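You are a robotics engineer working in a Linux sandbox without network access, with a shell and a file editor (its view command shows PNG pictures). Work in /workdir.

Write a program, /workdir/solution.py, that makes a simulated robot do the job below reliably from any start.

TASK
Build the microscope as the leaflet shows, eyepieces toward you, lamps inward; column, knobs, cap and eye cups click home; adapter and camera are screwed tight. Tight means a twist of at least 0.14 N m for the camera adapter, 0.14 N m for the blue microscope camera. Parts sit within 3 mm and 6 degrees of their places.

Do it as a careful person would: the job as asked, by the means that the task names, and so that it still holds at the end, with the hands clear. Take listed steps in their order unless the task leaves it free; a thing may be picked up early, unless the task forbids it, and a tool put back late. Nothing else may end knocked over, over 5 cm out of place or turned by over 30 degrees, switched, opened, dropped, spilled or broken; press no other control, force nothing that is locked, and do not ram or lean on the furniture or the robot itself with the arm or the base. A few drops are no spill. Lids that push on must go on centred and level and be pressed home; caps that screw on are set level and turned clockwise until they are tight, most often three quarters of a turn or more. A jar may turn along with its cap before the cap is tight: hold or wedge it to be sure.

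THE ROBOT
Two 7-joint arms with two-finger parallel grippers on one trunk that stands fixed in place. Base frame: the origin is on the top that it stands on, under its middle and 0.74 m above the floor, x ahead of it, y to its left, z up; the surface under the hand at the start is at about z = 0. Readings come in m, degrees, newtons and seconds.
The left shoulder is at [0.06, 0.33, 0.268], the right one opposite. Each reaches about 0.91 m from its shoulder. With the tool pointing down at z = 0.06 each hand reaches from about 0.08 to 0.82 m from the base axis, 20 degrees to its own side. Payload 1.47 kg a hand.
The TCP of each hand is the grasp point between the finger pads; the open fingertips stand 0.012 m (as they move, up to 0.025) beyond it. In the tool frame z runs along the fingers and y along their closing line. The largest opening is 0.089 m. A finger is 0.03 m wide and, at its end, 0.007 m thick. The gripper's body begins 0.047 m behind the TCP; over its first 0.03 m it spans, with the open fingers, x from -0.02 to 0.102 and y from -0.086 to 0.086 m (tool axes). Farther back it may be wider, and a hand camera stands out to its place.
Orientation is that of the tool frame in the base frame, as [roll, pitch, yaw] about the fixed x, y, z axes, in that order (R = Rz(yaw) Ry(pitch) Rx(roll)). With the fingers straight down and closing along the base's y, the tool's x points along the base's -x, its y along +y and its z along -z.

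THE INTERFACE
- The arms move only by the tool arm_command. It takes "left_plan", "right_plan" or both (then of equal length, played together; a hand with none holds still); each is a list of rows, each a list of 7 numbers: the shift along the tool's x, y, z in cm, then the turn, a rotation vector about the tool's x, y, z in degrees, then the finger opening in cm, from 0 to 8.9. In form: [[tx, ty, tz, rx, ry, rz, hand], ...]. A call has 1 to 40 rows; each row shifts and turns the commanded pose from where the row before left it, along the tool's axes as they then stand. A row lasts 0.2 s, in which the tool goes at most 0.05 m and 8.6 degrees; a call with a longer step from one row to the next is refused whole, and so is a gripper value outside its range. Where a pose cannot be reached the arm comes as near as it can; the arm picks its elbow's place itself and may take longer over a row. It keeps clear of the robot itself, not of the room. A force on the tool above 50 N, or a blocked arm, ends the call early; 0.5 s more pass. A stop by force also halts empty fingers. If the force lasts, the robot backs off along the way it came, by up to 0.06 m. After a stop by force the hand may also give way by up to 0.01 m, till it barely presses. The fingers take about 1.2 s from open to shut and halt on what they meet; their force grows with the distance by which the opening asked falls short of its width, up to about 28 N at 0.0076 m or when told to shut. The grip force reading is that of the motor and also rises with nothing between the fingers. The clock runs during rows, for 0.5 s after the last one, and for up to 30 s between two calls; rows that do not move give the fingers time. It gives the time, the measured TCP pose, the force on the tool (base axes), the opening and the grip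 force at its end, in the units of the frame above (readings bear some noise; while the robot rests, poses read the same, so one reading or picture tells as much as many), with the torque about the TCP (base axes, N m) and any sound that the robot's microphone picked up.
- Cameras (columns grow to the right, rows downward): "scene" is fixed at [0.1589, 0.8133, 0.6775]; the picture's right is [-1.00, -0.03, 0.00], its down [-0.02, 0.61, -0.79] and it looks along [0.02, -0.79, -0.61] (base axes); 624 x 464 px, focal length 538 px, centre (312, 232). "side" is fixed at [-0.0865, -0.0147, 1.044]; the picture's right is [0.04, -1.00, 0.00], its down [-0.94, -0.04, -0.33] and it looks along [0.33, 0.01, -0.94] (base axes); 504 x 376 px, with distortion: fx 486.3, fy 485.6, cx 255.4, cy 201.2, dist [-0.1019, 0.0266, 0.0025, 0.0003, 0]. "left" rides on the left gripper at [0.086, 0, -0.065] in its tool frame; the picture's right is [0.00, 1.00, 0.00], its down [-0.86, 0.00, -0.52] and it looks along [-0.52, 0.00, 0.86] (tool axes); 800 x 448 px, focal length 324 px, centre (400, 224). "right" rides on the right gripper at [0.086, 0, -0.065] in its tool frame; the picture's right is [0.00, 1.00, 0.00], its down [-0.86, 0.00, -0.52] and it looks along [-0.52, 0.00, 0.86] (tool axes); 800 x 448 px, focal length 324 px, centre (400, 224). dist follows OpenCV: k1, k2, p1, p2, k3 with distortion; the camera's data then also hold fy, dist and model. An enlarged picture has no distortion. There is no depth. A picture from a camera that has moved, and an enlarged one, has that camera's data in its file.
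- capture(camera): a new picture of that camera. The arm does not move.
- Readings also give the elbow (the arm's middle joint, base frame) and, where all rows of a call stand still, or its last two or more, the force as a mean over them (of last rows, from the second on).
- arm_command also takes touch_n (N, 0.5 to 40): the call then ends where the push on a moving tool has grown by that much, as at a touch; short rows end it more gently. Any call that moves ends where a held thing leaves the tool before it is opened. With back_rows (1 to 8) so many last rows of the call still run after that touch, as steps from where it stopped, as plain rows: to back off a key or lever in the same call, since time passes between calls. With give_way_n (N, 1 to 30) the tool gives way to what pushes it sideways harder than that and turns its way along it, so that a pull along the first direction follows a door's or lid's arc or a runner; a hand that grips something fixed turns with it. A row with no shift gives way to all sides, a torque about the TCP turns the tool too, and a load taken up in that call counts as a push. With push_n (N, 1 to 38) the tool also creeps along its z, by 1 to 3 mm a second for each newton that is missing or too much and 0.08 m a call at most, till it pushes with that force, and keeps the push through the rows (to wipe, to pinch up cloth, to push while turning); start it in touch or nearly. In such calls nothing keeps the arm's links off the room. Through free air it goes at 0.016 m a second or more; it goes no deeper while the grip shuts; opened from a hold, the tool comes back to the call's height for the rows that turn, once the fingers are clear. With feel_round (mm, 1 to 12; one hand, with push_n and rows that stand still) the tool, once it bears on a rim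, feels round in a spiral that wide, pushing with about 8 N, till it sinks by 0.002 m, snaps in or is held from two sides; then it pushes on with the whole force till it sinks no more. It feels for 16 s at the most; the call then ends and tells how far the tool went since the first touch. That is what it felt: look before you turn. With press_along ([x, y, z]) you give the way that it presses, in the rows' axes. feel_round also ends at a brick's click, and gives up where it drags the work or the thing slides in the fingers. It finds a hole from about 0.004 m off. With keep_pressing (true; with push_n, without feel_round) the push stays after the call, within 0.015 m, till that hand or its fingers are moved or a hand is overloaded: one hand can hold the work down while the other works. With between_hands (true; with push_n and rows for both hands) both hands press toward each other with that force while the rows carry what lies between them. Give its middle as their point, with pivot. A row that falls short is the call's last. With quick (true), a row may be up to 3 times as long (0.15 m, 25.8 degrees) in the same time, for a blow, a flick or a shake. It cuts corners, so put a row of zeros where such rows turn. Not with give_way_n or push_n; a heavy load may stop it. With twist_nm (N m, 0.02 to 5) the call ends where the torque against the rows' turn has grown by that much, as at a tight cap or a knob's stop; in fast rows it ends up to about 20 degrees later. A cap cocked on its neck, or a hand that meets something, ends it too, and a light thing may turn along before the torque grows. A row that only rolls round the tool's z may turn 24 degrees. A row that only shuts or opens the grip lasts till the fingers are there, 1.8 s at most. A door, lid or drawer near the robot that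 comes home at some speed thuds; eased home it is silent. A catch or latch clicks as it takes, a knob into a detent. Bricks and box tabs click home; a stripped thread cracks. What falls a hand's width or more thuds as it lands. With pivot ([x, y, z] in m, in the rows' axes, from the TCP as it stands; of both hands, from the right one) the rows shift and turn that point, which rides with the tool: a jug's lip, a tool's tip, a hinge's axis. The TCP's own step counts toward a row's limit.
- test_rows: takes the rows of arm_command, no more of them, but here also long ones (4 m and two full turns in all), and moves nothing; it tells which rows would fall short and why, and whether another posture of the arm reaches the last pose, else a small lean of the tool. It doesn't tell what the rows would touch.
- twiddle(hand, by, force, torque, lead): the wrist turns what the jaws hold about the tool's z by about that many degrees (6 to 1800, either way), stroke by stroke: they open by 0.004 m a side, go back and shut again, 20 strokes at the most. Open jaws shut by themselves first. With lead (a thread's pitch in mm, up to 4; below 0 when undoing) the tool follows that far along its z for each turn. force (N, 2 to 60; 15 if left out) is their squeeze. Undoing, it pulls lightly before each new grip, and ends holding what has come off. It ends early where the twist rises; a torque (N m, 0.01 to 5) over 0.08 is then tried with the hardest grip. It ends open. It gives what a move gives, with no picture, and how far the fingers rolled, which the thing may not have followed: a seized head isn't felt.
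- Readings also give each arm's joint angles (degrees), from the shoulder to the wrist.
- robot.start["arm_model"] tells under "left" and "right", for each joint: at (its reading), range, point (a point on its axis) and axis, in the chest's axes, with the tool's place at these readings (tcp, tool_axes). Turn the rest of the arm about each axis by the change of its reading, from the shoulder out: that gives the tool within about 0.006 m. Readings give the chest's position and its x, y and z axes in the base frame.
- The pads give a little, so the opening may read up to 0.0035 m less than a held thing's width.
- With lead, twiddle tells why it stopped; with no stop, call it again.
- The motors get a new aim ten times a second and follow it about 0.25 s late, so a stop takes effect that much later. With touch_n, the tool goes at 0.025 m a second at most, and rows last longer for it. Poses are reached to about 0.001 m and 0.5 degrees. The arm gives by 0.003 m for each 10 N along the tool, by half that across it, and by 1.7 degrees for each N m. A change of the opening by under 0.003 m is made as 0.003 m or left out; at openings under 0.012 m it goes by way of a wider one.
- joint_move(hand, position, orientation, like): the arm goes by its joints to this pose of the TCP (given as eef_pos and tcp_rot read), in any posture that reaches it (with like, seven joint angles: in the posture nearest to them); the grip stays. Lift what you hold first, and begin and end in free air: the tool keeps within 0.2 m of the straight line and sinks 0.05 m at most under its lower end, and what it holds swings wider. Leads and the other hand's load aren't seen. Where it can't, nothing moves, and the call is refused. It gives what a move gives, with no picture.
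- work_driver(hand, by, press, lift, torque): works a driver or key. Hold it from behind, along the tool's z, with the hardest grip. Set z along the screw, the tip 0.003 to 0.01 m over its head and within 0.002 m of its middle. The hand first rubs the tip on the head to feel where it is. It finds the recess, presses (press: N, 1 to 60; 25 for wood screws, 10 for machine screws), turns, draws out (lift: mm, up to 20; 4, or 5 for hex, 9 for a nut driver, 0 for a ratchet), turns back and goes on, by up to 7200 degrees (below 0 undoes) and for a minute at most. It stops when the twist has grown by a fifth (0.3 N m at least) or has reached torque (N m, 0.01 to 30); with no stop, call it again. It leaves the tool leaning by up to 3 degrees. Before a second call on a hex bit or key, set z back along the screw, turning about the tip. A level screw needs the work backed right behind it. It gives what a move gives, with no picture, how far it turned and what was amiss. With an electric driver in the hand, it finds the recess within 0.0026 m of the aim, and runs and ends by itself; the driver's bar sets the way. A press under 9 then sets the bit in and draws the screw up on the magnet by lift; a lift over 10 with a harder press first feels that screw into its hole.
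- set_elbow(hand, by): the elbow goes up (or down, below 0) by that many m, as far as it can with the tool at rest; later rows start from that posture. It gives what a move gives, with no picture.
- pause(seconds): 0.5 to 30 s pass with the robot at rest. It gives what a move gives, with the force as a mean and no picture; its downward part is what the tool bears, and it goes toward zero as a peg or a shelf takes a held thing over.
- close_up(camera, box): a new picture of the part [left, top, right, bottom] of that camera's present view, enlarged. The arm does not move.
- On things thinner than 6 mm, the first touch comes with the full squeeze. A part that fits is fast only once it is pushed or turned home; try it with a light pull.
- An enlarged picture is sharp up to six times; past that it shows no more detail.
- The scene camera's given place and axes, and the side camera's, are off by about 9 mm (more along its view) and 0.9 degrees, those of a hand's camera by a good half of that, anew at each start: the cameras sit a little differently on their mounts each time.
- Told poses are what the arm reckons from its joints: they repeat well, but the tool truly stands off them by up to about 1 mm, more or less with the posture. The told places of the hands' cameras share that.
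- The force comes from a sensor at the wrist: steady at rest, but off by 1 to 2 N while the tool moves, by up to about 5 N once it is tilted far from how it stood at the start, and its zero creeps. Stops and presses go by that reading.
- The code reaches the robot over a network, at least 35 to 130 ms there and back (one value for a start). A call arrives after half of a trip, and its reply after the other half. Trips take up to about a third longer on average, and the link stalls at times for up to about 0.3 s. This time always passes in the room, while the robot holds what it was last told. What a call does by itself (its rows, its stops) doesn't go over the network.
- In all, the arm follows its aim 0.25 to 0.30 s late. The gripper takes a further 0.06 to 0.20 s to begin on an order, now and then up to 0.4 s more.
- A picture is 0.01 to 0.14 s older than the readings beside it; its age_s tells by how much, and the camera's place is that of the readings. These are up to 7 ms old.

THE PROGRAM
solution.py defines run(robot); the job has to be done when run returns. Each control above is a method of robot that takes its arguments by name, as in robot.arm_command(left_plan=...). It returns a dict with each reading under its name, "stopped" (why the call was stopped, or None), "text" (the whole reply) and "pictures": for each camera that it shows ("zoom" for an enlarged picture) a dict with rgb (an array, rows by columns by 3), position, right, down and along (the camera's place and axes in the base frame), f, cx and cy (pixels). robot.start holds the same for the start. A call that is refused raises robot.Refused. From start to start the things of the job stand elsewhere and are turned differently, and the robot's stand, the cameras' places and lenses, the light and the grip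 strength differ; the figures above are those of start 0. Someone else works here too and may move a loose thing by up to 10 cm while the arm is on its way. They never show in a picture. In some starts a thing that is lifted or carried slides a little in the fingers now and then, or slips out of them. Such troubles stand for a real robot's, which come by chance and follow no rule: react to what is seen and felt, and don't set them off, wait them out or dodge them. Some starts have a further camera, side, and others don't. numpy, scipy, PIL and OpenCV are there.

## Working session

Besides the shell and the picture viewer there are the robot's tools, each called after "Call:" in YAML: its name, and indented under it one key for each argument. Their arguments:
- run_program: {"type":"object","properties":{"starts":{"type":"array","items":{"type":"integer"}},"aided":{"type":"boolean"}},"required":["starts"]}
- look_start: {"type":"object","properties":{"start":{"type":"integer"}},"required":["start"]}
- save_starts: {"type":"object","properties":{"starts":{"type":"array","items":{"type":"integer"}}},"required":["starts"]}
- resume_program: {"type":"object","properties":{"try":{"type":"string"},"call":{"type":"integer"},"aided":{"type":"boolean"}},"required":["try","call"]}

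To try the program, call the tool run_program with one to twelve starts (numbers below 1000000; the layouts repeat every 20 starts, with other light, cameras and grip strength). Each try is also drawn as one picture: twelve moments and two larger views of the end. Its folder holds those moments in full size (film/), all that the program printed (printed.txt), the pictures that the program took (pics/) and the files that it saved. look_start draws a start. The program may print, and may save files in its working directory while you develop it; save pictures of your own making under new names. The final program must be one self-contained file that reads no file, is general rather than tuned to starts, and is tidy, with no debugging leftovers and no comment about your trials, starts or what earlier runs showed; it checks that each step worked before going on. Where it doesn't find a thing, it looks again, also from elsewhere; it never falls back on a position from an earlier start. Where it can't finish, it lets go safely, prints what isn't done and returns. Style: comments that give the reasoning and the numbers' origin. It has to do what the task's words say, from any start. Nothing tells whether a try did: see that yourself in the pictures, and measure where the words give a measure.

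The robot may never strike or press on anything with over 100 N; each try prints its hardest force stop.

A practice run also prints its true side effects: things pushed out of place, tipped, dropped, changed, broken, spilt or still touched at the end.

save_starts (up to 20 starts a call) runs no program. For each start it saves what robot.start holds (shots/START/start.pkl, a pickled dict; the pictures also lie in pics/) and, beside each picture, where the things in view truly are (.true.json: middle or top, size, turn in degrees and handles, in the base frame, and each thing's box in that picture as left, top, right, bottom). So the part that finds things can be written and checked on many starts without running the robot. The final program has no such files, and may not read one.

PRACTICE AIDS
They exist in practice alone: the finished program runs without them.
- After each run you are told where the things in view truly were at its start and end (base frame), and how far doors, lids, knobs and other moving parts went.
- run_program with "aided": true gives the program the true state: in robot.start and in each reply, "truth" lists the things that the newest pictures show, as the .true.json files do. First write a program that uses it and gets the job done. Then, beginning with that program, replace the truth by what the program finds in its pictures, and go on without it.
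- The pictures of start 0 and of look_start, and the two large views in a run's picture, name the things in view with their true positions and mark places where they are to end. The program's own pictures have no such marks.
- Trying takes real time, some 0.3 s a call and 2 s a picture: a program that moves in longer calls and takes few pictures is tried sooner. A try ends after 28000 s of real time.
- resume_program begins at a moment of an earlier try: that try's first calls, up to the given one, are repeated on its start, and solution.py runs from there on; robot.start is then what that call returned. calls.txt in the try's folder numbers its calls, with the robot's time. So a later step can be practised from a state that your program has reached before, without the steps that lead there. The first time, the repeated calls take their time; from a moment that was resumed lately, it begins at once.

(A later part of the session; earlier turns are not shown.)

View /workdir/pics/side_0.png

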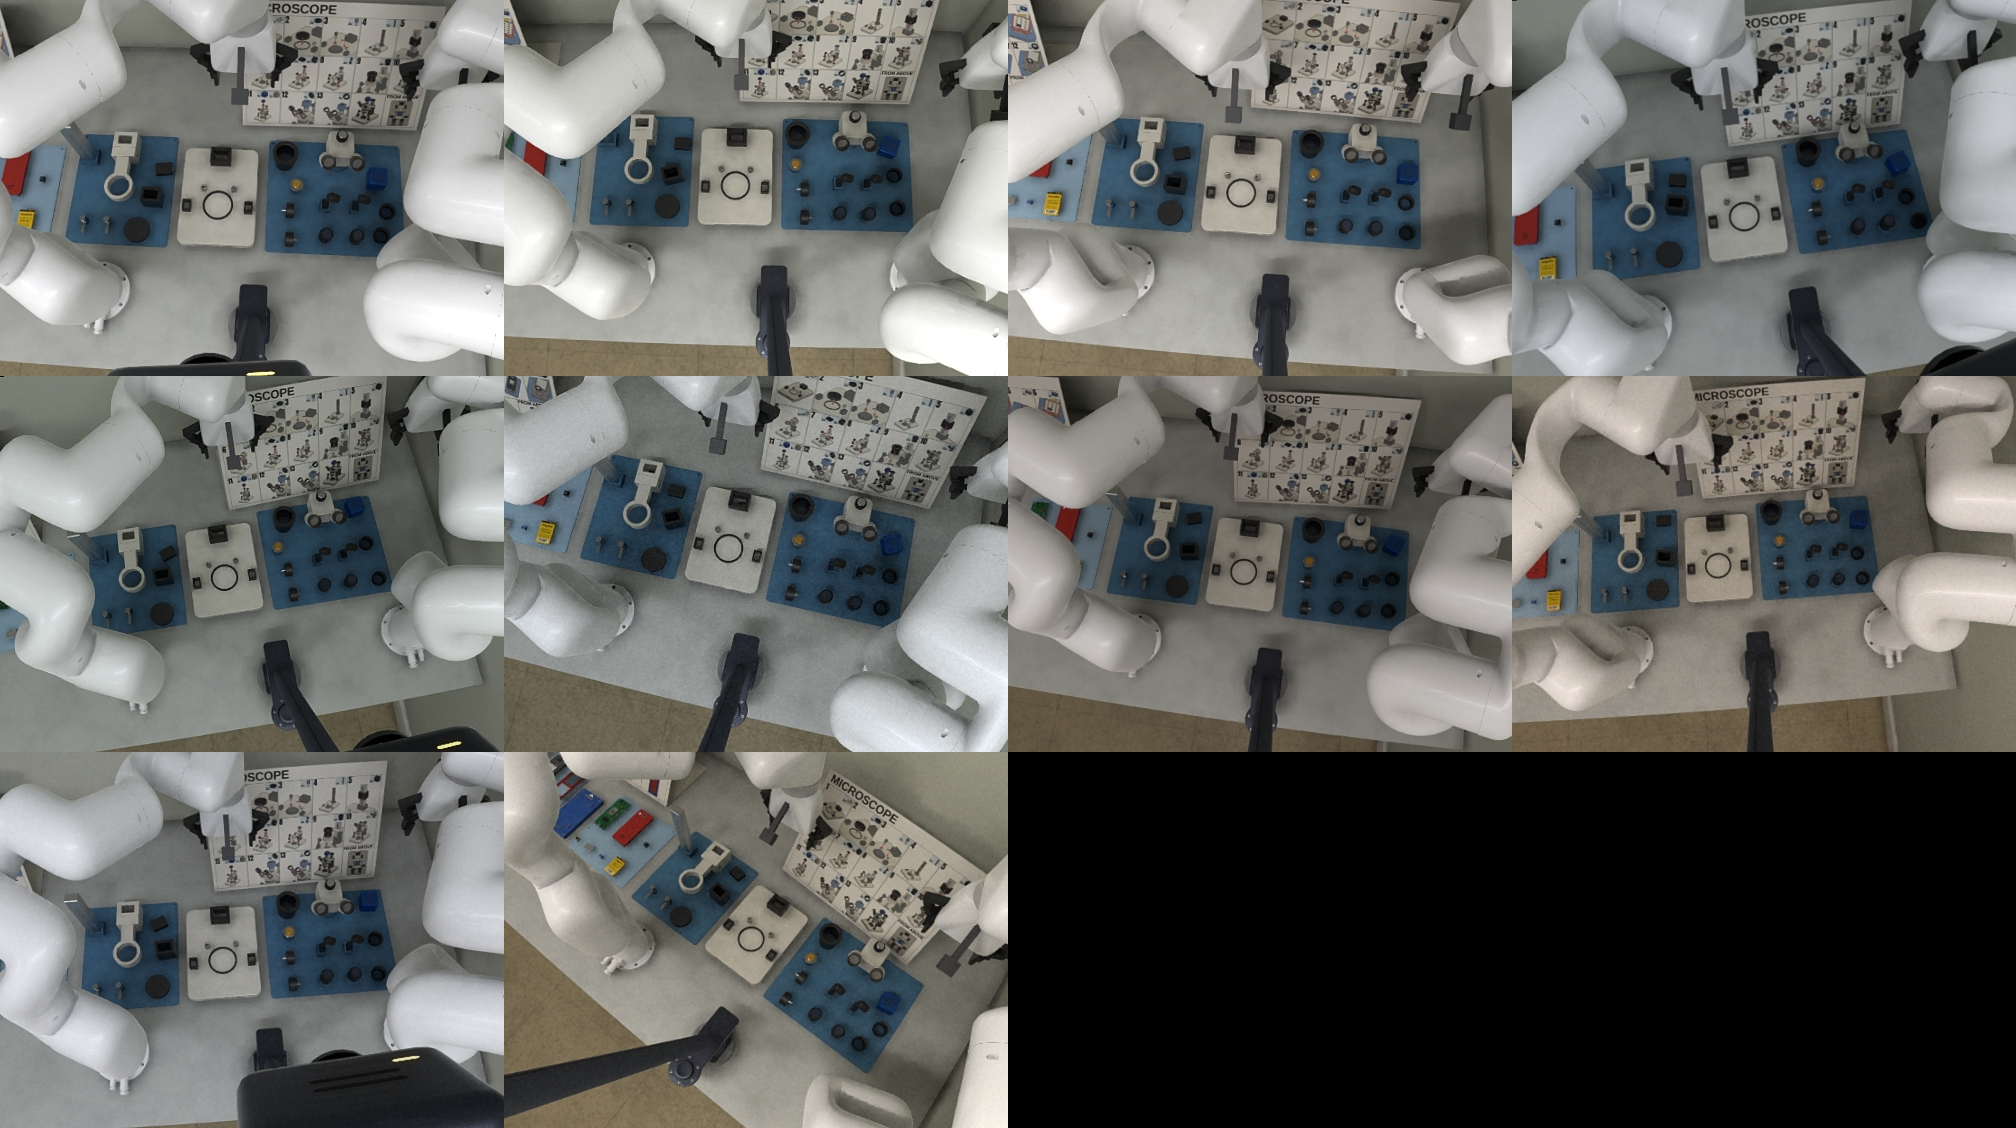

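View /workdir/pics/side_1.png

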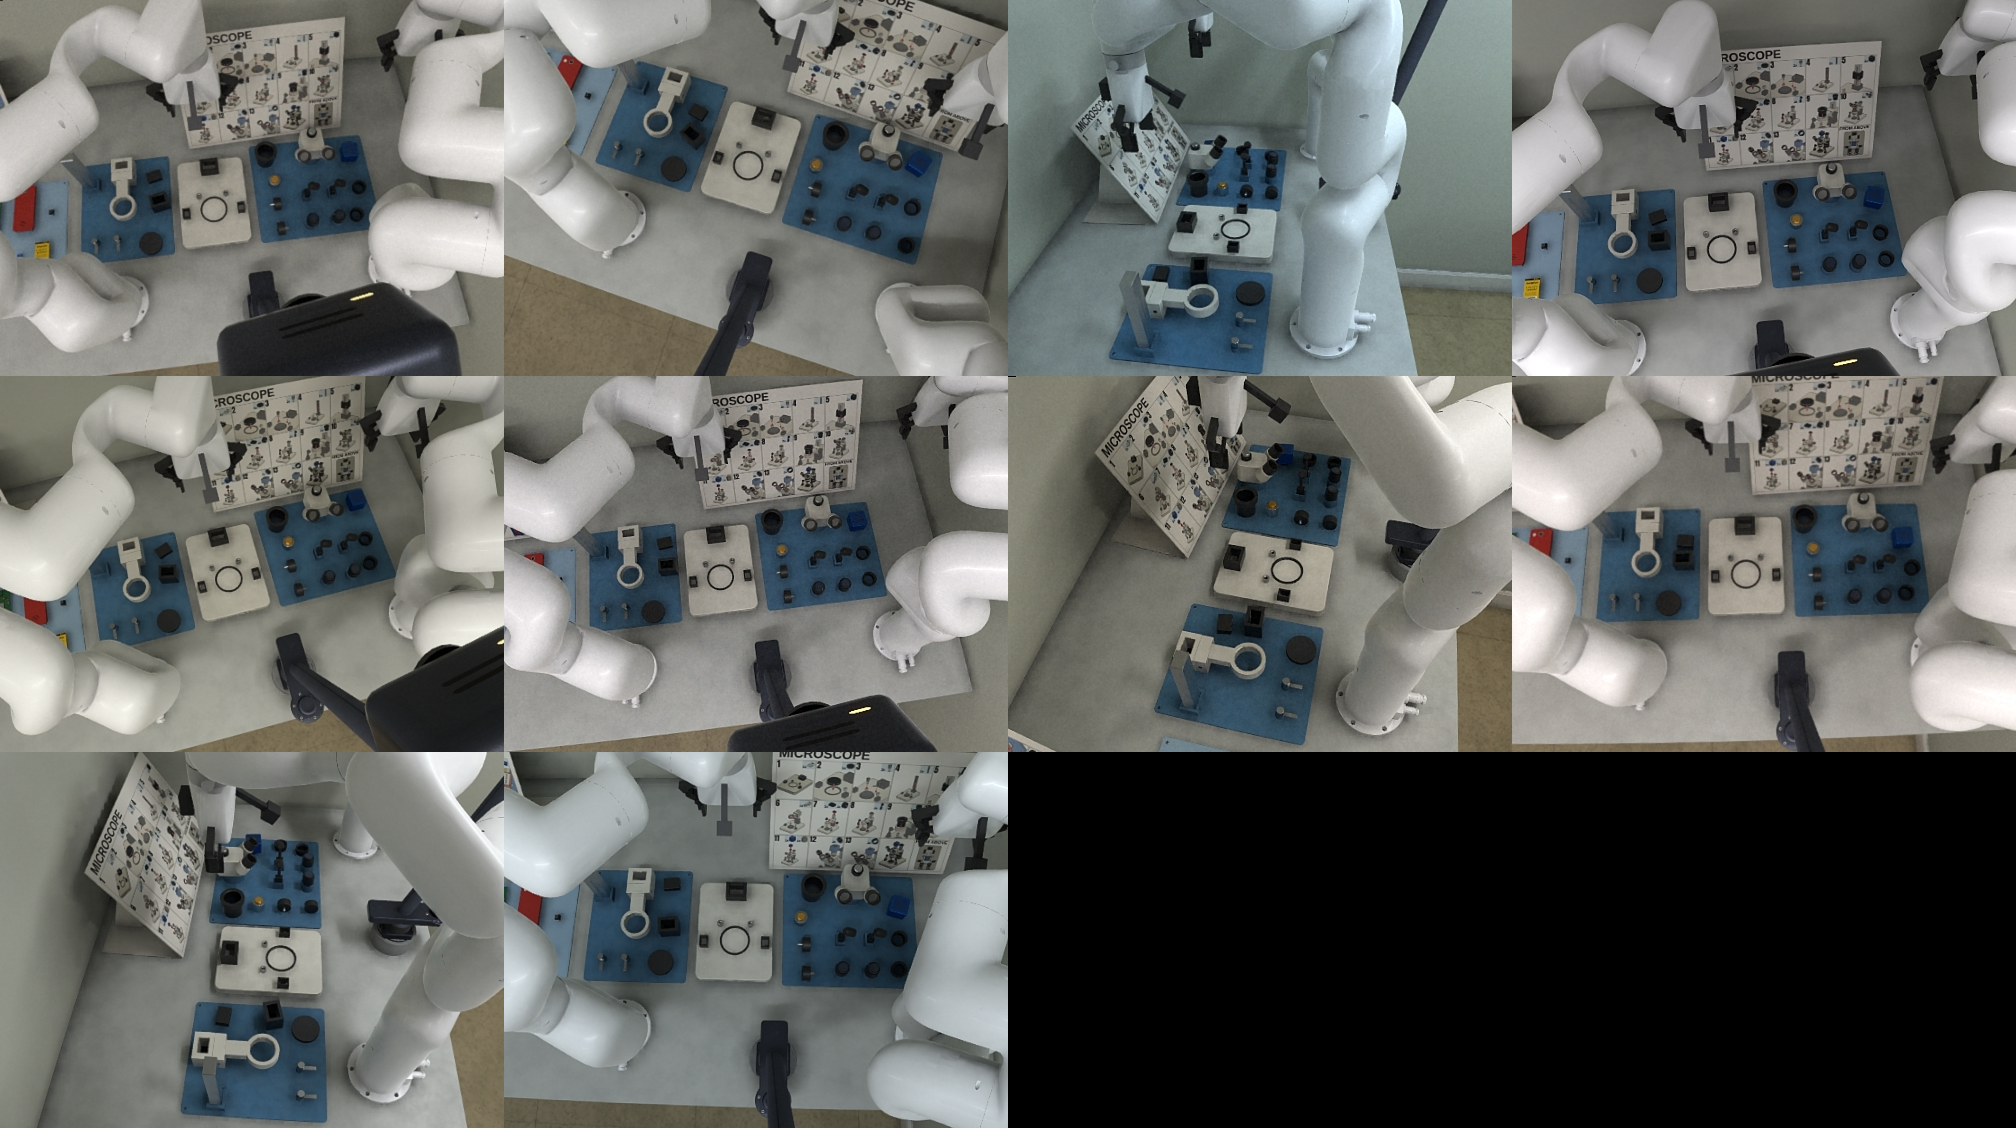

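```bash
cd /workdir; cat > tmp_list.py <<'E'
import json,glob,collections,pickle
import numpy as np
D=collections.defaultdict(list)
for s in range(20):
    th={}
    for f in glob.glob(f'shots/{s}/pics/*.true.json'):
        for t in json.load(open(f))['things']:
            th[(t['name'],tuple(t['centre']))]=t
    for k in sorted(th): D[k[0]].append((s,th[k]['centre'],th[k]['yaw'],th[k]['tilt']))
    d=pickle.load(open(f'shots/{s}/start.pkl','rb'))
    print(s,d['left_eef_pos'],d['left_tcp_rot'],d['right_eef_pos'],d['right_tcp_rot'],d['chest position'],d['left_joint angles'],d['right_joint angles'],d['pictures']['left']['f'],d['pictures']['right']['f'], d['pictures']['left']['rgb'].shape, 'dist' in d['pictures']['left'], d['pictures']['scene']['position'], d['arm_model']['left']['point'][0])
for n,l in D.items():
    c=collections.Counter((tuple(x[1]),x[2],x[3]) for x in l)
    print(n,dict(c))
E
python3 tmp_list.py
```

```text
0 [0.3907, 0.0286, 0.3361] [180.0, 0.0, -180.0] [0.4039, -0.3173, 0.2931] [179.8, 0.0, -180.0] [-0.0, -0.0001, 0.2681] [31.6, -6.3, 10.1, 106.1, 1.1, 80.1, -138.6] [-50.4, -36.8, 40.1, 130.2, 23.2, 80.5, 159.5] 324.3 324.3 (448, 800, 3) False [0.1589 0.8133 0.6775] [0.06, 0.33, 0.0]
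1 [0.4579, 0.0682, 0.2573] [-180.0, 0.0, 180.0] [0.3794, -0.339, 0.322] [-179.9, 0.0, -179.9] [0.0, 0.0001, 0.2679] [28.7, 0.3, 4.6, 111.8, 0.0, 67.9, -146.6] [-52.7, -41.4, 35.7, 129.0, 22.7, 86.9, 154.2] 324.3 324.3 (448, 800, 3) False [0.4513 0.6207 0.7917] [0.06, 0.33, 0.0]
2 [0.3812, 0.0898, 0.288] [180.0, 0.0, 180.0] [0.3843, -0.2581, 0.3192] [180.0, 0.0, -180.0] [-0.0001, 0.0002, 0.2681] [48.3, -15.2, -10.2, 122.5, -2.8, 72.5, -140.7] [19.0, -28.8, -5.1, 128.9, -2.5, 79.8, -164.9] 324.3 324.3 (448, 800, 3) False [0.2394 0.7733 0.6916] [0.06, 0.33, 0.0]
3 [0.3814, 0.0906, 0.3109] [179.9, 0.1, -180.0] [0.3744, -0.2721, 0.345] [-180.0, 0.0, -180.0] [0.0002, 0.0001, 0.268] [48.3, -15.5, -10.1, 119.1, -2.9, 76.2, -140.8] [-54.1, -47.4, 40.7, 124.1, 28.8, 94.7, 158.7] 324.3 324.3 (448, 800, 3) False [0.3801 0.627  0.8008] [0.06, 0.33, 0.0]
4 [0.4615, 0.0344, 0.2771] [-180.0, 0.0, 180.0] [0.4251, -0.3599, 0.2879] [-180.0, 0.0, 180.0] [0.0001, -0.0, 0.268] [23.4, 4.1, 13.4, 104.1, -1.0, 71.9, -142.9] [-55.7, -30.8, 41.2, 127.8, 20.2, 77.1, 156.5] 324.3 324.3 (448, 800, 3) False [0.2358 0.7543 0.7097] [0.06, 0.33, 0.0]
5 [0.4486, 0.1121, 0.2601] [180.0, -0.1, -179.8] [0.3965, -0.3573, 0.2924] [-180.0, 0.0, 180.0] [-0.0001, 0.0, 0.2678] [26.8, -5.6, 2.4, 117.8, 0.4, 67.9, -150.8] [-54.0, -37.0, 37.8, 131.4, 21.9, 80.2, 153.8] 324.3 324.3 (448, 800, 3) False [0.2489 0.7474 0.698 ] [0.06, 0.33, 0.0]
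6 [0.489, 0.1192, 0.2683] [-180.0, 0.0, 179.9] [0.4312, -0.3149, 0.2452] [180.0, 0.0, 179.8] [-0.0001, 0.0002, 0.2678] [20.2, 0.2, 5.9, 110.1, 0.0, 69.7, -153.9] [-59.9, -34.6, 52.0, 132.3, 28.0, 72.9, 157.9] 324.3 324.3 (448, 800, 3) False [0.5154 0.9891 0.9015] [0.06, 0.33, 0.0]
7 [0.3785, 0.0996, 0.3459] [-180.0, 0.0, 179.9] [0.4671, -0.3782, 0.2548] [-179.9, 0.0, 179.9] [-0.0, 0.0, 0.268] [43.2, -16.6, -6.1, 114.6, -1.8, 82.0, -142.5] [-59.1, -18.8, 47.0, 125.1, 14.6, 68.6, 161.1] 324.3 324.3 (448, 800, 3) False [0.0494 0.7609 0.7079] [0.06, 0.33, 0.0]
8 [0.4596, 0.057, 0.2246] [-180.0, 0.0, 180.0] [0.3942, -0.3352, 0.3271] [-180.0, 0.0, -180.0] [-0.0001, -0.0001, 0.268] [27.6, 2.9, 6.9, 114.1, -0.4, 62.9, -145.3] [-53.8, -38.6, 37.6, 126.0, 22.4, 86.6, 155.9] 324.3 324.3 (448, 800, 3) False [0.1674 0.7212 0.747 ] [0.06, 0.33, 0.0]
9 [0.4481, 0.1167, 0.2454] [180.0, 0.1, 180.0] [0.3789, -0.2654, 0.335] [180.0, 0.0, 180.0] [-0.0001, -0.0001, 0.268] [25.7, -5.7, 3.0, 120.4, 0.3, 65.3, -151.4] [17.6, -29.9, -4.6, 127.0, -2.3, 82.8, -166.1] 324.3 324.3 (448, 800, 3) False [0.2512 0.7753 0.6222] [0.06, 0.33, 0.0]
10 [0.3809, 0.0905, 0.3077] [180.0, 0.0, -180.0] [0.4055, -0.3423, 0.3541] [180.0, 0.1, -179.9] [-0.0, 0.0, 0.268] [48.3, -15.5, -10.2, 119.6, -2.8, 75.7, -140.7] [-57.6, -36.1, 38.8, 119.6, 21.7, 90.0, 155.4] 324.3 324.3 (448, 800, 3) False [0.4703 0.7814 0.6156] [0.06, 0.33, 0.0]
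11 [0.4613, 0.0436, 0.2473] [180.0, 0.0, -179.8] [0.3846, -0.2567, 0.3031] [-180.0, -0.1, 180.0] [-0.0, -0.0001, 0.2678] [23.0, 3.8, 12.8, 109.3, -0.9, 66.9, -143.6] [19.0, -28.7, -5.0, 131.4, -2.4, 77.3, -164.9] 324.3 324.3 (448, 800, 3) False [0.1843 0.8245 0.6237] [0.06, 0.33, 0.0]
12 [0.4568, 0.0744, 0.2511] [-180.0, 0.0, -180.0] [0.3903, -0.2486, 0.341] [-180.0, -0.1, -179.9] [0.0, -0.0001, 0.2678] [28.5, -0.4, 4.3, 113.6, 0.0, 66.8, -147.3] [20.6, -26.9, -5.2, 123.8, -2.4, 83.0, -163.8] 324.3 324.3 (448, 800, 3) False [-0.0889  0.0126  0.7796] [0.06, 0.33, 0.0]
13 [0.3835, 0.0805, 0.3294] [180.0, 0.0, -179.9] [0.4731, -0.4086, 0.3093] [179.9, 0.0, 179.9] [0.0002, -0.0001, 0.2679] [46.9, -13.8, -8.1, 114.6, -2.0, 79.1, -140.5] [-59.1, -16.0, 42.4, 115.4, 11.1, 76.8, 159.7] 324.3 324.3 (448, 800, 3) False [0.2372 0.6782 0.8471] [0.06, 0.33, 0.0]
14 [0.381, 0.0921, 0.2994] [-179.6, -0.1, -179.6] [0.3607, -0.2897, 0.3262] [-180.0, -0.1, -180.0] [0.0001, 0.0001, 0.2682] [36.7, -15.5, -0.3, 121.3, 0.3, 74.1, -143.3] [-46.1, -46.0, 35.4, 130.1, 24.6, 90.1, 160.2] 324.3 324.3 (448, 800, 3) False [0.0548 0.7675 0.6811] [0.06, 0.33, 0.0]
15 [0.4542, 0.0885, 0.2656] [180.0, 0.0, -180.0] [0.4622, -0.4031, 0.2792] [180.0, 0.0, 180.0] [-0.0, 0.0, 0.2681] [28.4, -2.7, 3.0, 113.7, 0.2, 68.9, -148.6] [-60.2, -19.2, 43.8, 122.1, 13.8, 72.5, 157.8] 324.3 324.3 (448, 800, 3) False [0.0349 0.7583 0.7077] [0.06, 0.33, 0.0]
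16 [0.389, 0.0388, 0.2902] [179.8, 0.0, 180.0] [0.4214, -0.3462, 0.2571] [-180.0, 0.0, 180.0] [-0.0002, 0.0002, 0.2682] [32.4, -7.5, 8.6, 114.8, 1.0, 72.8, -139.4] [-88.9, -63.0, 57.9, 129.1, 49.2, 94.6, 132.4] 324.3 324.3 (448, 800, 3) False [-0.0886  0.0102  0.7796] [0.06, 0.33, 0.0]
17 [0.4524, 0.0976, 0.2512] [180.0, 0.0, -180.0] [0.3811, -0.3252, 0.2867] [-179.9, 0.1, 179.9] [-0.0001, 0.0001, 0.268] [27.2, -3.4, 3.3, 116.9, 0.2, 66.5, -149.5] [-50.6, -42.1, 38.3, 134.5, 24.8, 81.7, 156.0] 324.3 324.3 (448, 800, 3) False [0.2485 0.754  0.7229] [0.06, 0.33, 0.0]
18 [0.3898, 0.0407, 0.2951] [180.0, 0.0, -180.0] [0.3882, -0.2521, 0.3405] [180.0, 0.1, 180.0] [0.0, 0.0, 0.2678] [32.5, -7.8, 8.2, 114.3, 1.2, 73.4, -139.7] [19.4, -27.6, -4.6, 124.5, -2.1, 82.9, -164.4] 324.3 324.3 (448, 800, 3) False [-0.0884  0.0109  0.7798] [0.06, 0.33, 0.0]
19 [0.4527, 0.0957, 0.264] [-180.0, 0.0, 180.0] [0.3641, -0.2859, 0.3358] [179.9, 0.0, 180.0] [-0.0001, 0.0, 0.2679] [26.3, -3.6, 4.4, 115.0, 0.3, 68.6, -149.4] [-49.7, -46.8, 37.1, 127.7, 26.2, 92.4, 158.9] 324.3 324.3 (448, 800, 3) False [0.2923 0.7583 0.7381] [0.06, 0.33, 0.0]
column cap {((0.348, 0.223, 0.011), -83.0, 0): 1, ((0.364, 0.221, 0.011), -92.0, 0): 1, ((0.351, 0.241, 0.011), -76.0, 0): 1, ((0.374, 0.231, 0.011), -101.0, 0): 1, ((0.353, 0.225, 0.011), -69.0, 0): 1, ((0.373, 0.247, 0.011), -92.0, 0): 1, ((0.391, 0.241, 0.011), -72.0, 0): 1, ((0.402, 0.233, 0.011), -92.0, 0): 1, ((0.374, 0.244, 0.011), -67.0, 0): 1, ((0.393, 0.242, 0.011), -101.0, 0): 1, ((0.376, 0.238, 0.011), -77.0, 0): 1, ((0.35, 0.243, 0.011), -102.0, 0): 1, ((0.396, 0.234, 0.011), -87.0, 0): 1, ((0.36, 0.239, 0.011), -73.0, 0): 1, ((0.385, 0.235, 0.011), -68.0, 0): 1, ((0.377, 0.227, 0.011), -83.0, 0): 1, ((0.356, 0.235, 0.011), -80.0, 0): 1, ((0.35,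 0.232, 0.011), -96.0, 0): 1, ((0.374, 0.232, 0.011), -95.0, 0): 1, ((0.399, 0.244, 0.011), -85.0, 0): 1}
eyepiece {((0.198, -0.214, 0.03), -90.0, 0): 20, ((0.198, -0.148, 0.03), -90.0, 0): 20}
focus arm {((0.34, 0.314, 0.026), -90.0, 0): 20}
focus knob {((0.19, -0.075, 0.021), 0.0, 90): 20, ((0.256, -0.065, 0.021), 0.0, 90): 20}
height spacer {((0.272, 0.239, 0.025), -91.0, 0): 1, ((0.283, 0.237, 0.025), -74.0, 0): 1, ((0.268, 0.243, 0.025), -93.0, 0): 1, ((0.307, 0.234, 0.025), -103.0, 0): 1, ((0.288, 0.24, 0.025), -88.0, 0): 1, ((0.3, 0.232, 0.025), -63.0, 0): 1, ((0.295, 0.234, 0.025), -81.0, 0): 1, ((0.29, 0.225, 0.025), -99.0, 0): 1, ((0.297, 0.225, 0.025), -84.0, 0): 1, ((0.309, 0.234, 0.025), -96.0, 0): 1, ((0.297, 0.224, 0.025), -79.0, 0): 1, ((0.287, 0.231, 0.025), -113.0, 0): 1, ((0.312, 0.23, 0.025), -82.0, 0): 1, ((0.295, 0.232, 0.025), -90.0, 0): 1, ((0.311, 0.232, 0.025), -101.0, 0): 1, ((0.305, 0.219, 0.025), -91.0, 0): 1, ((0.298, 0.226, 0.025), -86.0, 0): 1, ((0.297, 0.231, 0.025), -91.0, 0): 1, ((0.273, 0.231, 0.025), -76.0, 0): 1, ((0.289, 0.24, 0.025), -85.0, 0): 1}
microscope column {((0.37, 0.402, 0.093), -90.0, 0): 20}
microscope head {((0.379, -0.178, 0.056), -90.0, 0): 20}
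objective lens {((0.381, -0.056, 0.03), -87.0, 0): 1, ((0.381, -0.051, 0.03), -90.0, 0): 1, ((0.387, -0.062, 0.03), -93.0, 0): 1, ((0.39, -0.073, 0.03), -91.0, 0): 1, ((0.386, -0.082, 0.03), -89.0, 0): 1, ((0.388, -0.052, 0.03), -96.0, 0): 1, ((0.388, -0.069, 0.03), -85.0, 0): 1, ((0.39, -0.058, 0.03), -90.0, 0): 3, ((0.389, -0.077, 0.03), -94.0, 0): 1, ((0.382, -0.065, 0.03), -92.0, 0): 1, ((0.382, -0.074, 0.03), -90.0, 0): 1, ((0.385, -0.074, 0.03), -98.0, 0): 1, ((0.381, -0.069, 0.03), -94.0, 0): 1, ((0.383, -0.068, 0.03), -91.0, 0): 1, ((0.39, -0.078, 0.03), -88.0, 0): 1, ((0.386, -0.048, 0.03), -89.0, 0): 1, ((0.38, -0.057, 0.03), -88.0, 0): 1, ((0.387, -0.085, 0.03), -93.0, 0): 1}
rubber eye cup {((0.209, -0.273, 0.013), -88.0, 0): 1, ((0.217, -0.287, 0.013), -93.0, 0): 1, ((0.198, -0.292, 0.013), -90.0, 0): 3, ((0.204, -0.28, 0.013), -86.0, 0): 1, ((0.211, -0.28, 0.013), -101.0, 0): 1, ((0.2, -0.281, 0.013), -98.0, 0): 1, ((0.202, -0.277, 0.013), -96.0, 0): 1, ((0.209, -0.272, 0.013), -86.0, 0): 1, ((0.204, -0.266, 0.013), -94.0, 0): 1, ((0.198, -0.294, 0.013), -91.0, 0): 1, ((0.21, -0.27, 0.013), -85.0, 0): 1, ((0.204, -0.282, 0.013), -86.0, 0): 1, ((0.214, -0.267, 0.013), -95.0, 0): 1, ((0.211, -0.285, 0.013), -86.0, 0): 1, ((0.206, -0.286, 0.013), -83.0, 0): 1, ((0.208, -0.271, 0.013), -76.0, 0): 1, ((0.211, -0.28, 0.013), -104.0, 0): 1, ((0.205, -0.279, 0.013), -94.0, 0): 1}
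spot lamp {((0.272, -0.224, 0.045), -90.0, 1): 20, ((0.272, -0.158, 0.045), -90.0, 1): 20}
stage clip {((0.203, 0.335, 0.019), -90.0, 0): 20, ((0.203, 0.39, 0.019), -90.0, 0): 20}
stage plate {((0.199, 0.269, 0.009), -99.0, 0): 1, ((0.211, 0.248, 0.009), -90.0, 0): 1, ((0.205, 0.25, 0.009), -90.0, 0): 3, ((0.203, 0.263, 0.009), -75.0, 0): 1, ((0.198, 0.255, 0.009), -84.0, 0): 1, ((0.199, 0.256, 0.009), -98.0, 0): 1, ((0.204, 0.253, 0.009), -83.0, 0): 1, ((0.212, 0.252, 0.009), -92.0, 0): 1, ((0.211, 0.248, 0.009), -92.0, 0): 1, ((0.202, 0.28, 0.009), -92.0, 0): 1, ((0.196, 0.255, 0.009), -85.0, 0): 1, ((0.204, 0.263, 0.009), -98.0, 0): 1, ((0.206, 0.258, 0.009), -96.0, 0): 1, ((0.198, 0.257, 0.009), -96.0, 0): 1, ((0.196, 0.267, 0.009), -95.0, 0): 1, ((0.2, 0.258, 0.009), -92.0, 0): 1, ((0.202, 0.267, 0.009), -99.0, 0): 1, ((0.209, 0.256, 0.009), -82.0, 0): 1}
```

Call:
look_start:
  start: 1

```text
clock: 0.0
left_eef_pos: [0.4579, 0.0682, 0.2573]
left_tcp_rot: [-180.0, 0.0, 180.0]
left_contact_force: [0.0, 0.0, 0.0]
left_moment: [0.0, 0.0, 0.0]
left_gripper_width: 0.0888
left_finger_force: 0.0
left_joint angles: [28.7, 0.3, 4.6, 111.8, 0.0, 67.9, -146.6]
left_elbow: [0.105, 0.2999, 0.5608]
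right_eef_pos: [0.3794, -0.339, 0.322]
right_tcp_rot: [-179.9, 0.0, -179.9]
right_contact_force: [0.0, 0.0, 0.0]
right_moment: [0.0, 0.0, 0.0]
right_gripper_width: 0.0888
right_finger_force: 0.1
right_joint angles: [-52.7, -41.4, 35.7, 129.0, 22.7, 86.9, 154.2]
right_elbow: [-0.0139, -0.183, 0.5162]
chest position: [0.0, 0.0001, 0.2679]
chest axes: [[1.0, 0.0, 0.0], [0.0, 1.0, 0.0], [0.0, 0.0, 1.0]]
pictures: runs/002_start1/pics/000_scene.png, runs/002_start1/pics/000_right.png, runs/002_start1/pics/000_left.png, runs/002_start1/pics/000_side.png
```

```bash
mkdir -p /workdir/dev; cd /workdir; cat > dev/lib0.py <<'E'
import numpy as np, time, json, pickle
from scipy.spatial.transform import Rotation as Rot
import cv2

def rpy(a): return Rot.from_euler('xyz', a, degrees=True).as_matrix()
def rz(a): return Rot.from_euler('z', a, degrees=True).as_matrix()
def ry(a): return Rot.from_euler('y', a, degrees=True).as_matrix()
def rx(a): return Rot.from_euler('x', a, degrees=True).as_matrix()
DOWN = rpy([180, 0, 180])
def down(yaw=0, pitch=0): return rz(yaw) @ ry(pitch) @ DOWN

class Bot:
    def __init__(s, robot):
        s.r = robot; s.last = robot.start
        s.grip = {h: min(8.9, round(s.last[h + '_gripper_width'] * 100, 1)) for h in ('left', 'right')}
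        s.n = 0
    def pos(s, h): return np.array(s.last[h + '_eef_pos'], float)
    def rot(s, h): return rpy(s.last[h + '_tcp_rot'])
    def force(s, h): return np.array(s.last[h + '_contact_force'], float)
    def show(s, h, tag=''):
        l = s.last
        print(tag, h, 't', l['clock'], 'p', l[h + '_eef_pos'], 'r', l[h + '_tcp_rot'], 'F', l[h + '_contact_force'], 'M', l[h + '_moment'], 'w', l[h + '_gripper_width'], 'ff', l[h + '_finger_force'], 'stop', l.get('stopped'), 'q', l[h + '_joint angles'])
        extra = [x for x in l['text'].split('\n') if not x.startswith(('clock', 'left_', 'right_', 'chest'))]
        if extra: print('    ', extra)
    def rows(s, p0, R0, p1, R1, g, step=0.04, turn=8.0):
        rv = Rot.from_matrix(R0.T @ R1).as_rotvec()
        n = max(1, int(np.ceil(np.linalg.norm(p1 - p0) / step)), int(np.ceil(np.degrees(np.linalg.norm(rv)) / turn)))
        out = []
        for i in range(n):
            R = R0 @ Rot.from_rotvec(rv * i / n).as_matrix()
            out.append(list(R.T @ (p1 - p0) / n * 100) + list(np.degrees(rv) / n) + [g])
        return [[float(v) for v in r] for r in out]
    def cmd(s, h, rows, **kw):
        for i in range(0, len(rows), 40):
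            s.last = s.r.arm_command(**{h + '_plan': rows[i:i + 40]}, **kw)
            if s.last['stopped']: break
        return s.last
    def path(s, h, pts, g=None, step=0.04, turn=8.0, still=0, **kw):
        if g is not None: s.grip[h] = g
        p, R = s.pos(h), s.rot(h); rows = []
        for q in pts:
            q, Rq = (q if isinstance(q, tuple) else (q, R))
            q = np.array(q, float)
            rows += s.rows(p, R, q, Rq, s.grip[h], step, turn); p, R = q, Rq
        rows += [[0, 0, 0, 0, 0, 0, s.grip[h]]] * still
        return s.cmd(h, rows, **kw)
    def go(s, h, p, R=None, **kw):
        return s.path(h, [(p, s.rot(h) if R is None else R)], **kw)
    def setgrip(s, h, g):
        s.grip[h] = g
        return s.cmd(h, [[0, 0, 0, 0, 0, 0, g]])
    def keep(s, pic, name):
        from PIL import Image
        Image.fromarray(pic['rgb']).save(name + '.png')
        json.dump({k: (v.tolist() if hasattr(v, 'tolist') else v) for k, v in pic.items() if k != 'rgb'}, open(name + '.json', 'w'))
    def snap(s, cam, name=None):
        r = s.r.capture(camera=cam); pic = r['pictures'][cam]
        if name: s.keep(pic, name)
        return pic
    def zoom(s, cam, box, name=None):
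        r = s.r.close_up(camera=cam, box=[int(round(v)) for v in box]); pic = r['pictures']['zoom']
        if name: s.keep(pic, name)
        return pic

def project(pic, P):
    d = np.asarray(P, float) - np.asarray(pic['position'])
    z = d @ np.asarray(pic['along'])
    return np.stack([pic['cx'] + pic['f'] * (d @ np.asarray(pic['right'])) / z, pic['cy'] + pic['f'] * (d @ np.asarray(pic['down'])) / z], -1)
E
cat > dev/e1.py <<'E'
def run(robot):
    b = Bot(robot)
    b.go('left', [0.39, 0.15, 0.33]); b.show('left')
    print(b.last.keys(), list(b.last['pictures'].keys()))
    b.go('right', [0.36, -0.14, 0.25], down(0, -25)); b.show('right')
    b.go('right', [0.36, -0.14, 0.25], down(0, -25)); b.show('right')
    p = b.snap('right', 'lf')
    for i in range(3):
        for j in range(2):
            z = b.zoom('right', [180 + i * 150, 20 + j * 170, 180 + i * 150 + 180, 20 + j * 170 + 190], f'lf_{i}{j}')
            print({k: v for k, v in z.items() if k != 'rgb'}, z['rgb'].shape)
E
cat dev/lib0.py dev/e1.py > solution.py
```

```text
(no output)
```

Call:
run_program:
  starts: [0]
  aided: true

```text
start 0: the program ran to its end; ended at 8 s after 10 calls; force stops 0; side effects: none; picture: runs/003_start0/film.png
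truly, at the start (base frame, m): stage plate middle [0.199, 0.269, 0.009], turned -99.0 degrees; stage clip middle [0.203, 0.335, 0.019], turned -90.0 degrees; stage clip middle [0.203, 0.39, 0.019], turned -90.0 degrees; spot lamp middle [0.272, -0.158, 0.045], turned -90.0 degrees; spot lamp middle [0.272, -0.224, 0.045], turned -90.0 degrees; height spacer middle [0.272, 0.239, 0.025], turned -91.0 degrees; focus arm middle [0.34, 0.314, 0.026], turned -90.0 degrees; objective lens middle [0.381, -0.056, 0.03], turned -87.0 degrees; microscope head middle [0.379, -0.178, 0.056], turned -90.0 degrees; eyepiece middle [0.198, -0.148, 0.03], turned -90.0 degrees; eyepiece middle [0.198, -0.214, 0.03], turned -90.0 degrees; microscope column middle [0.37, 0.402, 0.093], turned -90.0 degrees; focus knob middle [0.19, -0.075, 0.021], turned 0.0 degrees; focus knob middle [0.256, -0.065, 0.021], turned 0.0 degrees; column cap middle [0.348, 0.223, 0.011], turned -83.0 degrees; rubber eye cup middle [0.209, -0.273, 0.013], turned -88.0 degrees
truly, at the end (base frame, m): stage plate middle [0.199, 0.269, 0.009], turned -99.0 degrees; stage clip middle [0.203, 0.335, 0.019], turned -90.0 degrees; stage clip middle [0.203, 0.39, 0.019], turned -90.0 degrees; spot lamp middle [0.272, -0.158, 0.045], turned -90.0 degrees; spot lamp middle [0.272, -0.224, 0.045], turned -90.0 degrees; height spacer middle [0.272, 0.239, 0.025], turned -91.0 degrees; focus arm middle [0.34, 0.314, 0.026], turned -90.0 degrees; objective lens middle [0.381, -0.056, 0.03], turned -87.0 degrees; microscope head middle [0.379, -0.178, 0.056], turned -90.0 degrees; eyepiece middle [0.198, -0.148, 0.03], turned -90.0 degrees; eyepiece middle [0.198, -0.214, 0.03], turned -90.0 degrees; microscope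 column middle [0.37, 0.402, 0.093], turned -90.0 degrees; focus knob middle [0.19, -0.075, 0.021], turned 0.0 degrees; focus knob middle [0.256, -0.065, 0.021], turned 0.0 degrees; column cap middle [0.348, 0.223, 0.011], turned -83.0 degrees; rubber eye cup middle [0.209, -0.273, 0.013], turned -88.0 degrees
ext', 'clock', 'left_eef_pos', 'left_tcp_rot', 'left_contact_force', 'left_moment', 'left_gripper_width', 'left_finger_force', 'left_joint angles', 'left_elbow', 'right_eef_pos', 'right_tcp_rot', 'right_contact_force', 'right_moment', 'right_gripper_width', 'right_finger_force', 'right_joint angles', 'right_elbow', "left joints allow a turn about the tool's z of", 'chest position', 'chest axes', 'truth', 'pictures']) []
 right t 4.0 p [0.3597, -0.1402, 0.2493] r [-179.9, 25.1, 179.8] F [-0.2, -0.2, 0.9] M [0.03, 0.05, 0.02] w 0.0889 ff 0.0 stop None q [-30.6, -75.8, 54.4, 150.0, 54.9, 69.1, 173.2]
     ["right joints allow a turn about the tool's z of: [0.0, -360.0]"]
 right t 4.9 p [0.3606, -0.1403, 0.2507] r [179.9, 25.0, 179.9] F [-0.1, -0.1, 1.1] M [0.02, 0.04, 0.0] w 0.0889 ff 0.2 stop None q [-30.8, -75.4, 54.2, 149.7, 54.9, 69.1, 173.0]
     ["right joints allow a turn about the tool's z of: [0.0, -360.0]"]
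{'position': array([ 0.2558, -0.1395,  0.2737]), 'right': array([ 1.5e-03,  1.0e+00, -8.0e-04]), 'down': array([ 5.579e-01, -2.000e-04,  8.300e-01]), 'along': array([ 0.83  , -0.0017, -0.5579]), 'f': 764.6, 'cx': 706.5, 'cy': 481.0, 'age_s': 0.023} (448, 800, 3)
{'position': array([ 0.2558, -0.1395,  0.2736]), 'right': array([ 1.5e-03,  1.0e+00, -8.0e-04]), 'down': array([ 5.579e-01, -1.000e-04,  8.300e-01]), 'along': array([ 0.83  , -0.0018, -0.5579]), 'f': 764.6, 'cx': 706.5, 'cy': 80.2, 'age_s': 0.028} (448, 800, 3)
{'position': array([ 0.2558, -0.1395,  0.2736]), 'right': array([ 1.5e-03,  1.0e+00, -9.0e-04]), 'down': array([ 5.579e-01, -1.000e-04,  8.300e-01]), 'along': array([ 0.83  , -0.0018, -0.5579]), 'f': 764.6, 'cx': 352.8, 'cy': 481.0, 'age_s': 0.036} (448, 800, 3)
{'position': array([ 0.2558, -0.1395,  0.2736]), 'right': array([ 1.5e-03,  1.0e+00, -9.0e-04]), 'down': array([ 5.579e-01, -1.000e-04,  8.300e-01]), 'along': array([ 0.83  , -0.0018, -0.5579]), 'f': 764.6, 'cx': 352.8, 'cy': 80.2, 'age_s': 0.031} (448, 800, 3)
{'position': array([ 0.2558, -0.1395,  0.2736]), 'right': array([ 1.5e-03,  1.0e+00, -9.0e-04]), 'down': array([ 5.579e-01, -1.000e-04,  8.300e-01]), 'along': array([ 0.83  , -0.0018, -0.5579]), 'f': 764.6, 'cx': -0.8, 'cy': 481.0, 'age_s': 0.032} (448, 800, 3)
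{'position': array([ 0.2558, -0.1395,  0.2736]), 'right': array([ 1.5e-03,  1.0e+00, -9.0e-04]), 'down': array([ 5.579e-01, -1.000e-04,  8.300e-01]), 'along': array([ 0.83  , -0.0018, -0.5579]), 'f': 764.6, 'cx': -0.8, 'cy': 80.2, 'age_s': 0.05} (448, 800, 3)
```

```bash
cd /workdir; ls -R runs/003_start0 | head -60; cat runs/003_start0/calls.txt; cat runs/003_start0/printed.txt | head
```

```text
runs/003_start0:
calls.txt
film
film.png
lf.json
lf.png
lf_00.json
lf_00.png
lf_01.json
lf_01.png
lf_10.json
lf_10.png
lf_11.json
lf_11.png
lf_20.json
lf_20.png
lf_21.json
lf_21.png
pics
printed.txt
solution.py

runs/003_start0/film:
00_0s.png
01_0s.png
02_0s.png
03_5s.png
04_5s.png
05_5s.png
06_5s.png
07_5s.png
08_5s.png
09_8s.png
10_8s.png
11_8s.png

runs/003_start0/pics:
000_left.json
000_left.png
000_right.json
000_right.png
000_scene.json
000_scene.png
000_side.json
000_side.png
004_right.json
004_right.png
005_zoom.json
005_zoom.png
007_zoom.json
007_zoom.png
008_zoom.json
008_zoom.png
009_zoom.json
009_zoom.png
010_zoom.json
010_zoom.png
011_zoom.json
011_zoom.png
1 2.3 s arm_command
2 4.0 s arm_command
3 4.9 s arm_command
4 5.0 s capture
5 5.3 s close_up
6 5.8 s close_up
7 6.2 s close_up
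8 6.6 s close_up
9 7.0 s close_up
10 7.5 s close_up
 left t 2.3 p [0.3894, 0.1491, 0.3301] r [180.0, 0.0, -180.0] F [0.0, -0.2, 0.0] M [0.04, 0.0, 0.0] w 0.0889 ff 0.0 stop None q [26.7, -20.0, 1.7, 120.3, 0.6, 79.8, -151.8]
     ["left joints allow a turn about the tool's z of: [30.0, -360.0]"]
dict_keys(['stopped', 'text', 'clock', 'left_eef_pos', 'left_tcp_rot', 'left_contact_force', 'left_moment', 'left_gripper_width', 'left_finger_force', 'left_joint angles', 'left_elbow', 'right_eef_pos', 'right_tcp_rot', 'right_contact_force', 'right_moment', 'right_gripper_width', 'right_finger_force', 'right_joint angles', 'right_elbow', "left joints allow a turn about the tool's z of", 'chest position', 'chest axes', 'truth', 'pictures']) []
 right t 4.0 p [0.3597, -0.1402, 0.2493] r [-179.9, 25.1, 179.8] F [-0.2, -0.2, 0.9] M [0.03, 0.05, 0.02] w 0.0889 ff 0.0 stop None q [-30.6, -75.8, 54.4, 150.0, 54.9, 69.1, 173.2]
     ["right joints allow a turn about the tool's z of: [0.0, -360.0]"]
 right t 4.9 p [0.3606, -0.1403, 0.2507] r [179.9, 25.0, 179.9] F [-0.1, -0.1, 1.1] M [0.02, 0.04, 0.0] w 0.0889 ff 0.2 stop None q [-30.8, -75.4, 54.2, 149.7, 54.9, 69.1, 173.0]
     ["right joints allow a turn about the tool's z of: [0.0, -360.0]"]
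{'position': array([ 0.2558, -0.1395,  0.2737]), 'right': array([ 1.5e-03,  1.0e+00, -8.0e-04]), 'down': array([ 5.579e-01, -2.000e-04,  8.300e-01]), 'along': array([ 0.83  , -0.0017, -0.5579]), 'f': 764.6, 'cx': 706.5, 'cy': 481.0, 'age_s': 0.023} (448, 800, 3)
{'position': array([ 0.2558, -0.1395,  0.2736]), 'right': array([ 1.5e-03,  1.0e+00, -8.0e-04]), 'down': array([ 5.579e-01, -1.000e-04,  8.300e-01]), 'along': array([ 0.83  , -0.0018, -0.5579]), 'f': 764.6, 'cx': 706.5, 'cy': 80.2, 'age_s': 0.028} (448, 800, 3)
{'position': array([ 0.2558, -0.1395,  0.2736]), 'right': array([ 1.5e-03,  1.0e+00, -9.0e-04]), 'down': array([ 5.579e-01, -1.000e-04,  8.300e-01]), 'along': array([ 0.83  , -0.0018, -0.5579]), 'f': 764.6, 'cx': 352.8, 'cy': 481.0, 'age_s': 0.036} (448, 800, 3)
```

View /workdir/runs/003_start0/lf.png

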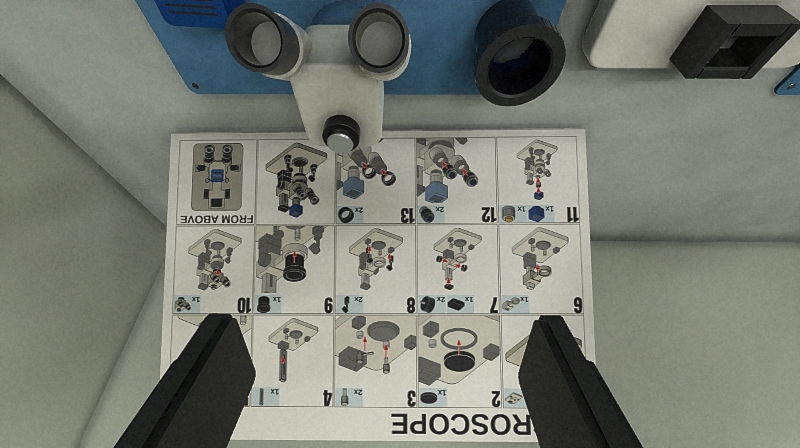

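```bash
cd /workdir; cat > dev/e1.py <<'E'
def run(robot):
    b = Bot(robot)
    b.go('left', [0.39, 0.15, 0.33])
    b.go('right', [0.36, -0.14, 0.25], down(0, -25)); b.show('right')
    k=0
    for y in (133,222):
        for x in (170,333,425):
            b.zoom('right', [x, y, x+168, y+94], f'lf_{k}'); k+=1
    b.go('right', [0.36, -0.14, 0.27], down(0, -45)); b.show('right')
    b.snap('right','lf')
    for x in (150,320,440):
        b.zoom('right', [x, 170, x+200, 300], f'lf_{k}'); k+=1
E
cat dev/lib0.py dev/e1.py > solution.py
```

```text
(no output)
```

Call:
run_program:
  starts: [0]

```text
start 0: the program ran to its end; ended at 8 s after 13 calls; force stops 0; side effects: none; picture: runs/004_start0/film.png
truly, at the start (base frame, m): stage plate middle [0.199, 0.269, 0.009], turned -99.0 degrees; stage clip middle [0.203, 0.335, 0.019], turned -90.0 degrees; stage clip middle [0.203, 0.39, 0.019], turned -90.0 degrees; spot lamp middle [0.272, -0.158, 0.045], turned -90.0 degrees; spot lamp middle [0.272, -0.224, 0.045], turned -90.0 degrees; height spacer middle [0.272, 0.239, 0.025], turned -91.0 degrees; focus arm middle [0.34, 0.314, 0.026], turned -90.0 degrees; objective lens middle [0.381, -0.056, 0.03], turned -87.0 degrees; microscope head middle [0.379, -0.178, 0.056], turned -90.0 degrees; eyepiece middle [0.198, -0.148, 0.03], turned -90.0 degrees; eyepiece middle [0.198, -0.214, 0.03], turned -90.0 degrees; microscope column middle [0.37, 0.402, 0.093], turned -90.0 degrees; focus knob middle [0.19, -0.075, 0.021], turned 0.0 degrees; focus knob middle [0.256, -0.065, 0.021], turned 0.0 degrees; column cap middle [0.348, 0.223, 0.011], turned -83.0 degrees; rubber eye cup middle [0.209, -0.273, 0.013], turned -88.0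 degrees
truly, at the end (base frame, m): stage plate middle [0.199, 0.269, 0.009], turned -99.0 degrees; stage clip middle [0.203, 0.335, 0.019], turned -90.0 degrees; stage clip middle [0.203, 0.39, 0.019], turned -90.0 degrees; spot lamp middle [0.272, -0.158, 0.045], turned -90.0 degrees; spot lamp middle [0.272, -0.224, 0.045], turned -90.0 degrees; height spacer middle [0.272, 0.239, 0.025], turned -91.0 degrees; focus arm middle [0.34, 0.314, 0.026], turned -90.0 degrees; objective lens middle [0.381, -0.056, 0.03], turned -87.0 degrees; microscope head middle [0.379, -0.178, 0.056], turned -90.0 degrees; eyepiece middle [0.198, -0.148, 0.03], turned -90.0 degrees; eyepiece middle [0.198, -0.214, 0.03], turned -90.0 degrees; microscope column middle [0.37, 0.402, 0.093], turned -90.0 degrees; focus knob middle [0.19, -0.075, 0.021], turned 0.0 degrees; focus knob middle [0.256, -0.065, 0.021], turned 0.0 degrees; column cap middle [0.348, 0.223, 0.011], turned -83.0 degrees; rubber eye cup middle [0.209, -0.273, 0.013], turned -88.0 degrees
 right t 3.3 p [0.3602, -0.14, 0.2503] r [-179.8, 25.2, -180.0] F [-0.1, -0.3, 0.8] M [0.03, 0.04, 0.01] w 0.0889 ff 0.0 stop None q [-30.8, -75.9, 54.3, 149.8, 55.0, 69.2, 173.1]
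     ["right joints allow a turn about the tool's z of: [0.0, -360.0]"]
 right t 6.9 p [0.3597, -0.1407, 0.2695] r [179.6, 44.9, 179.7] F [-0.4, -0.5, 1.7] M [0.04, 0.13, 0.04] w 0.0889 ff 0.1 stop None q [-21.4, -93.3, 59.3, 160.2, 65.4, 58.4, 175.5]
     ["right joints allow a turn about the tool's z of: [0.0, -360.0]"]
```

```bash
cd /workdir; python3 -c "
from PIL import Image
d='runs/004_start0/'
for n,ks in (('a',[8,7,6]),('b',[5,4,3]),('c',[2,1,0])):
    m=Image.new('RGB',(1600,896))
    for i,k in enumerate(ks): m.paste(Image.open(d+f'lf_{k}.png').rotate(180),((i%2)*800,(i//2)*448))
    m.save(f'pics/leaf_{n}.png')
"
```

```text
(no output)
```

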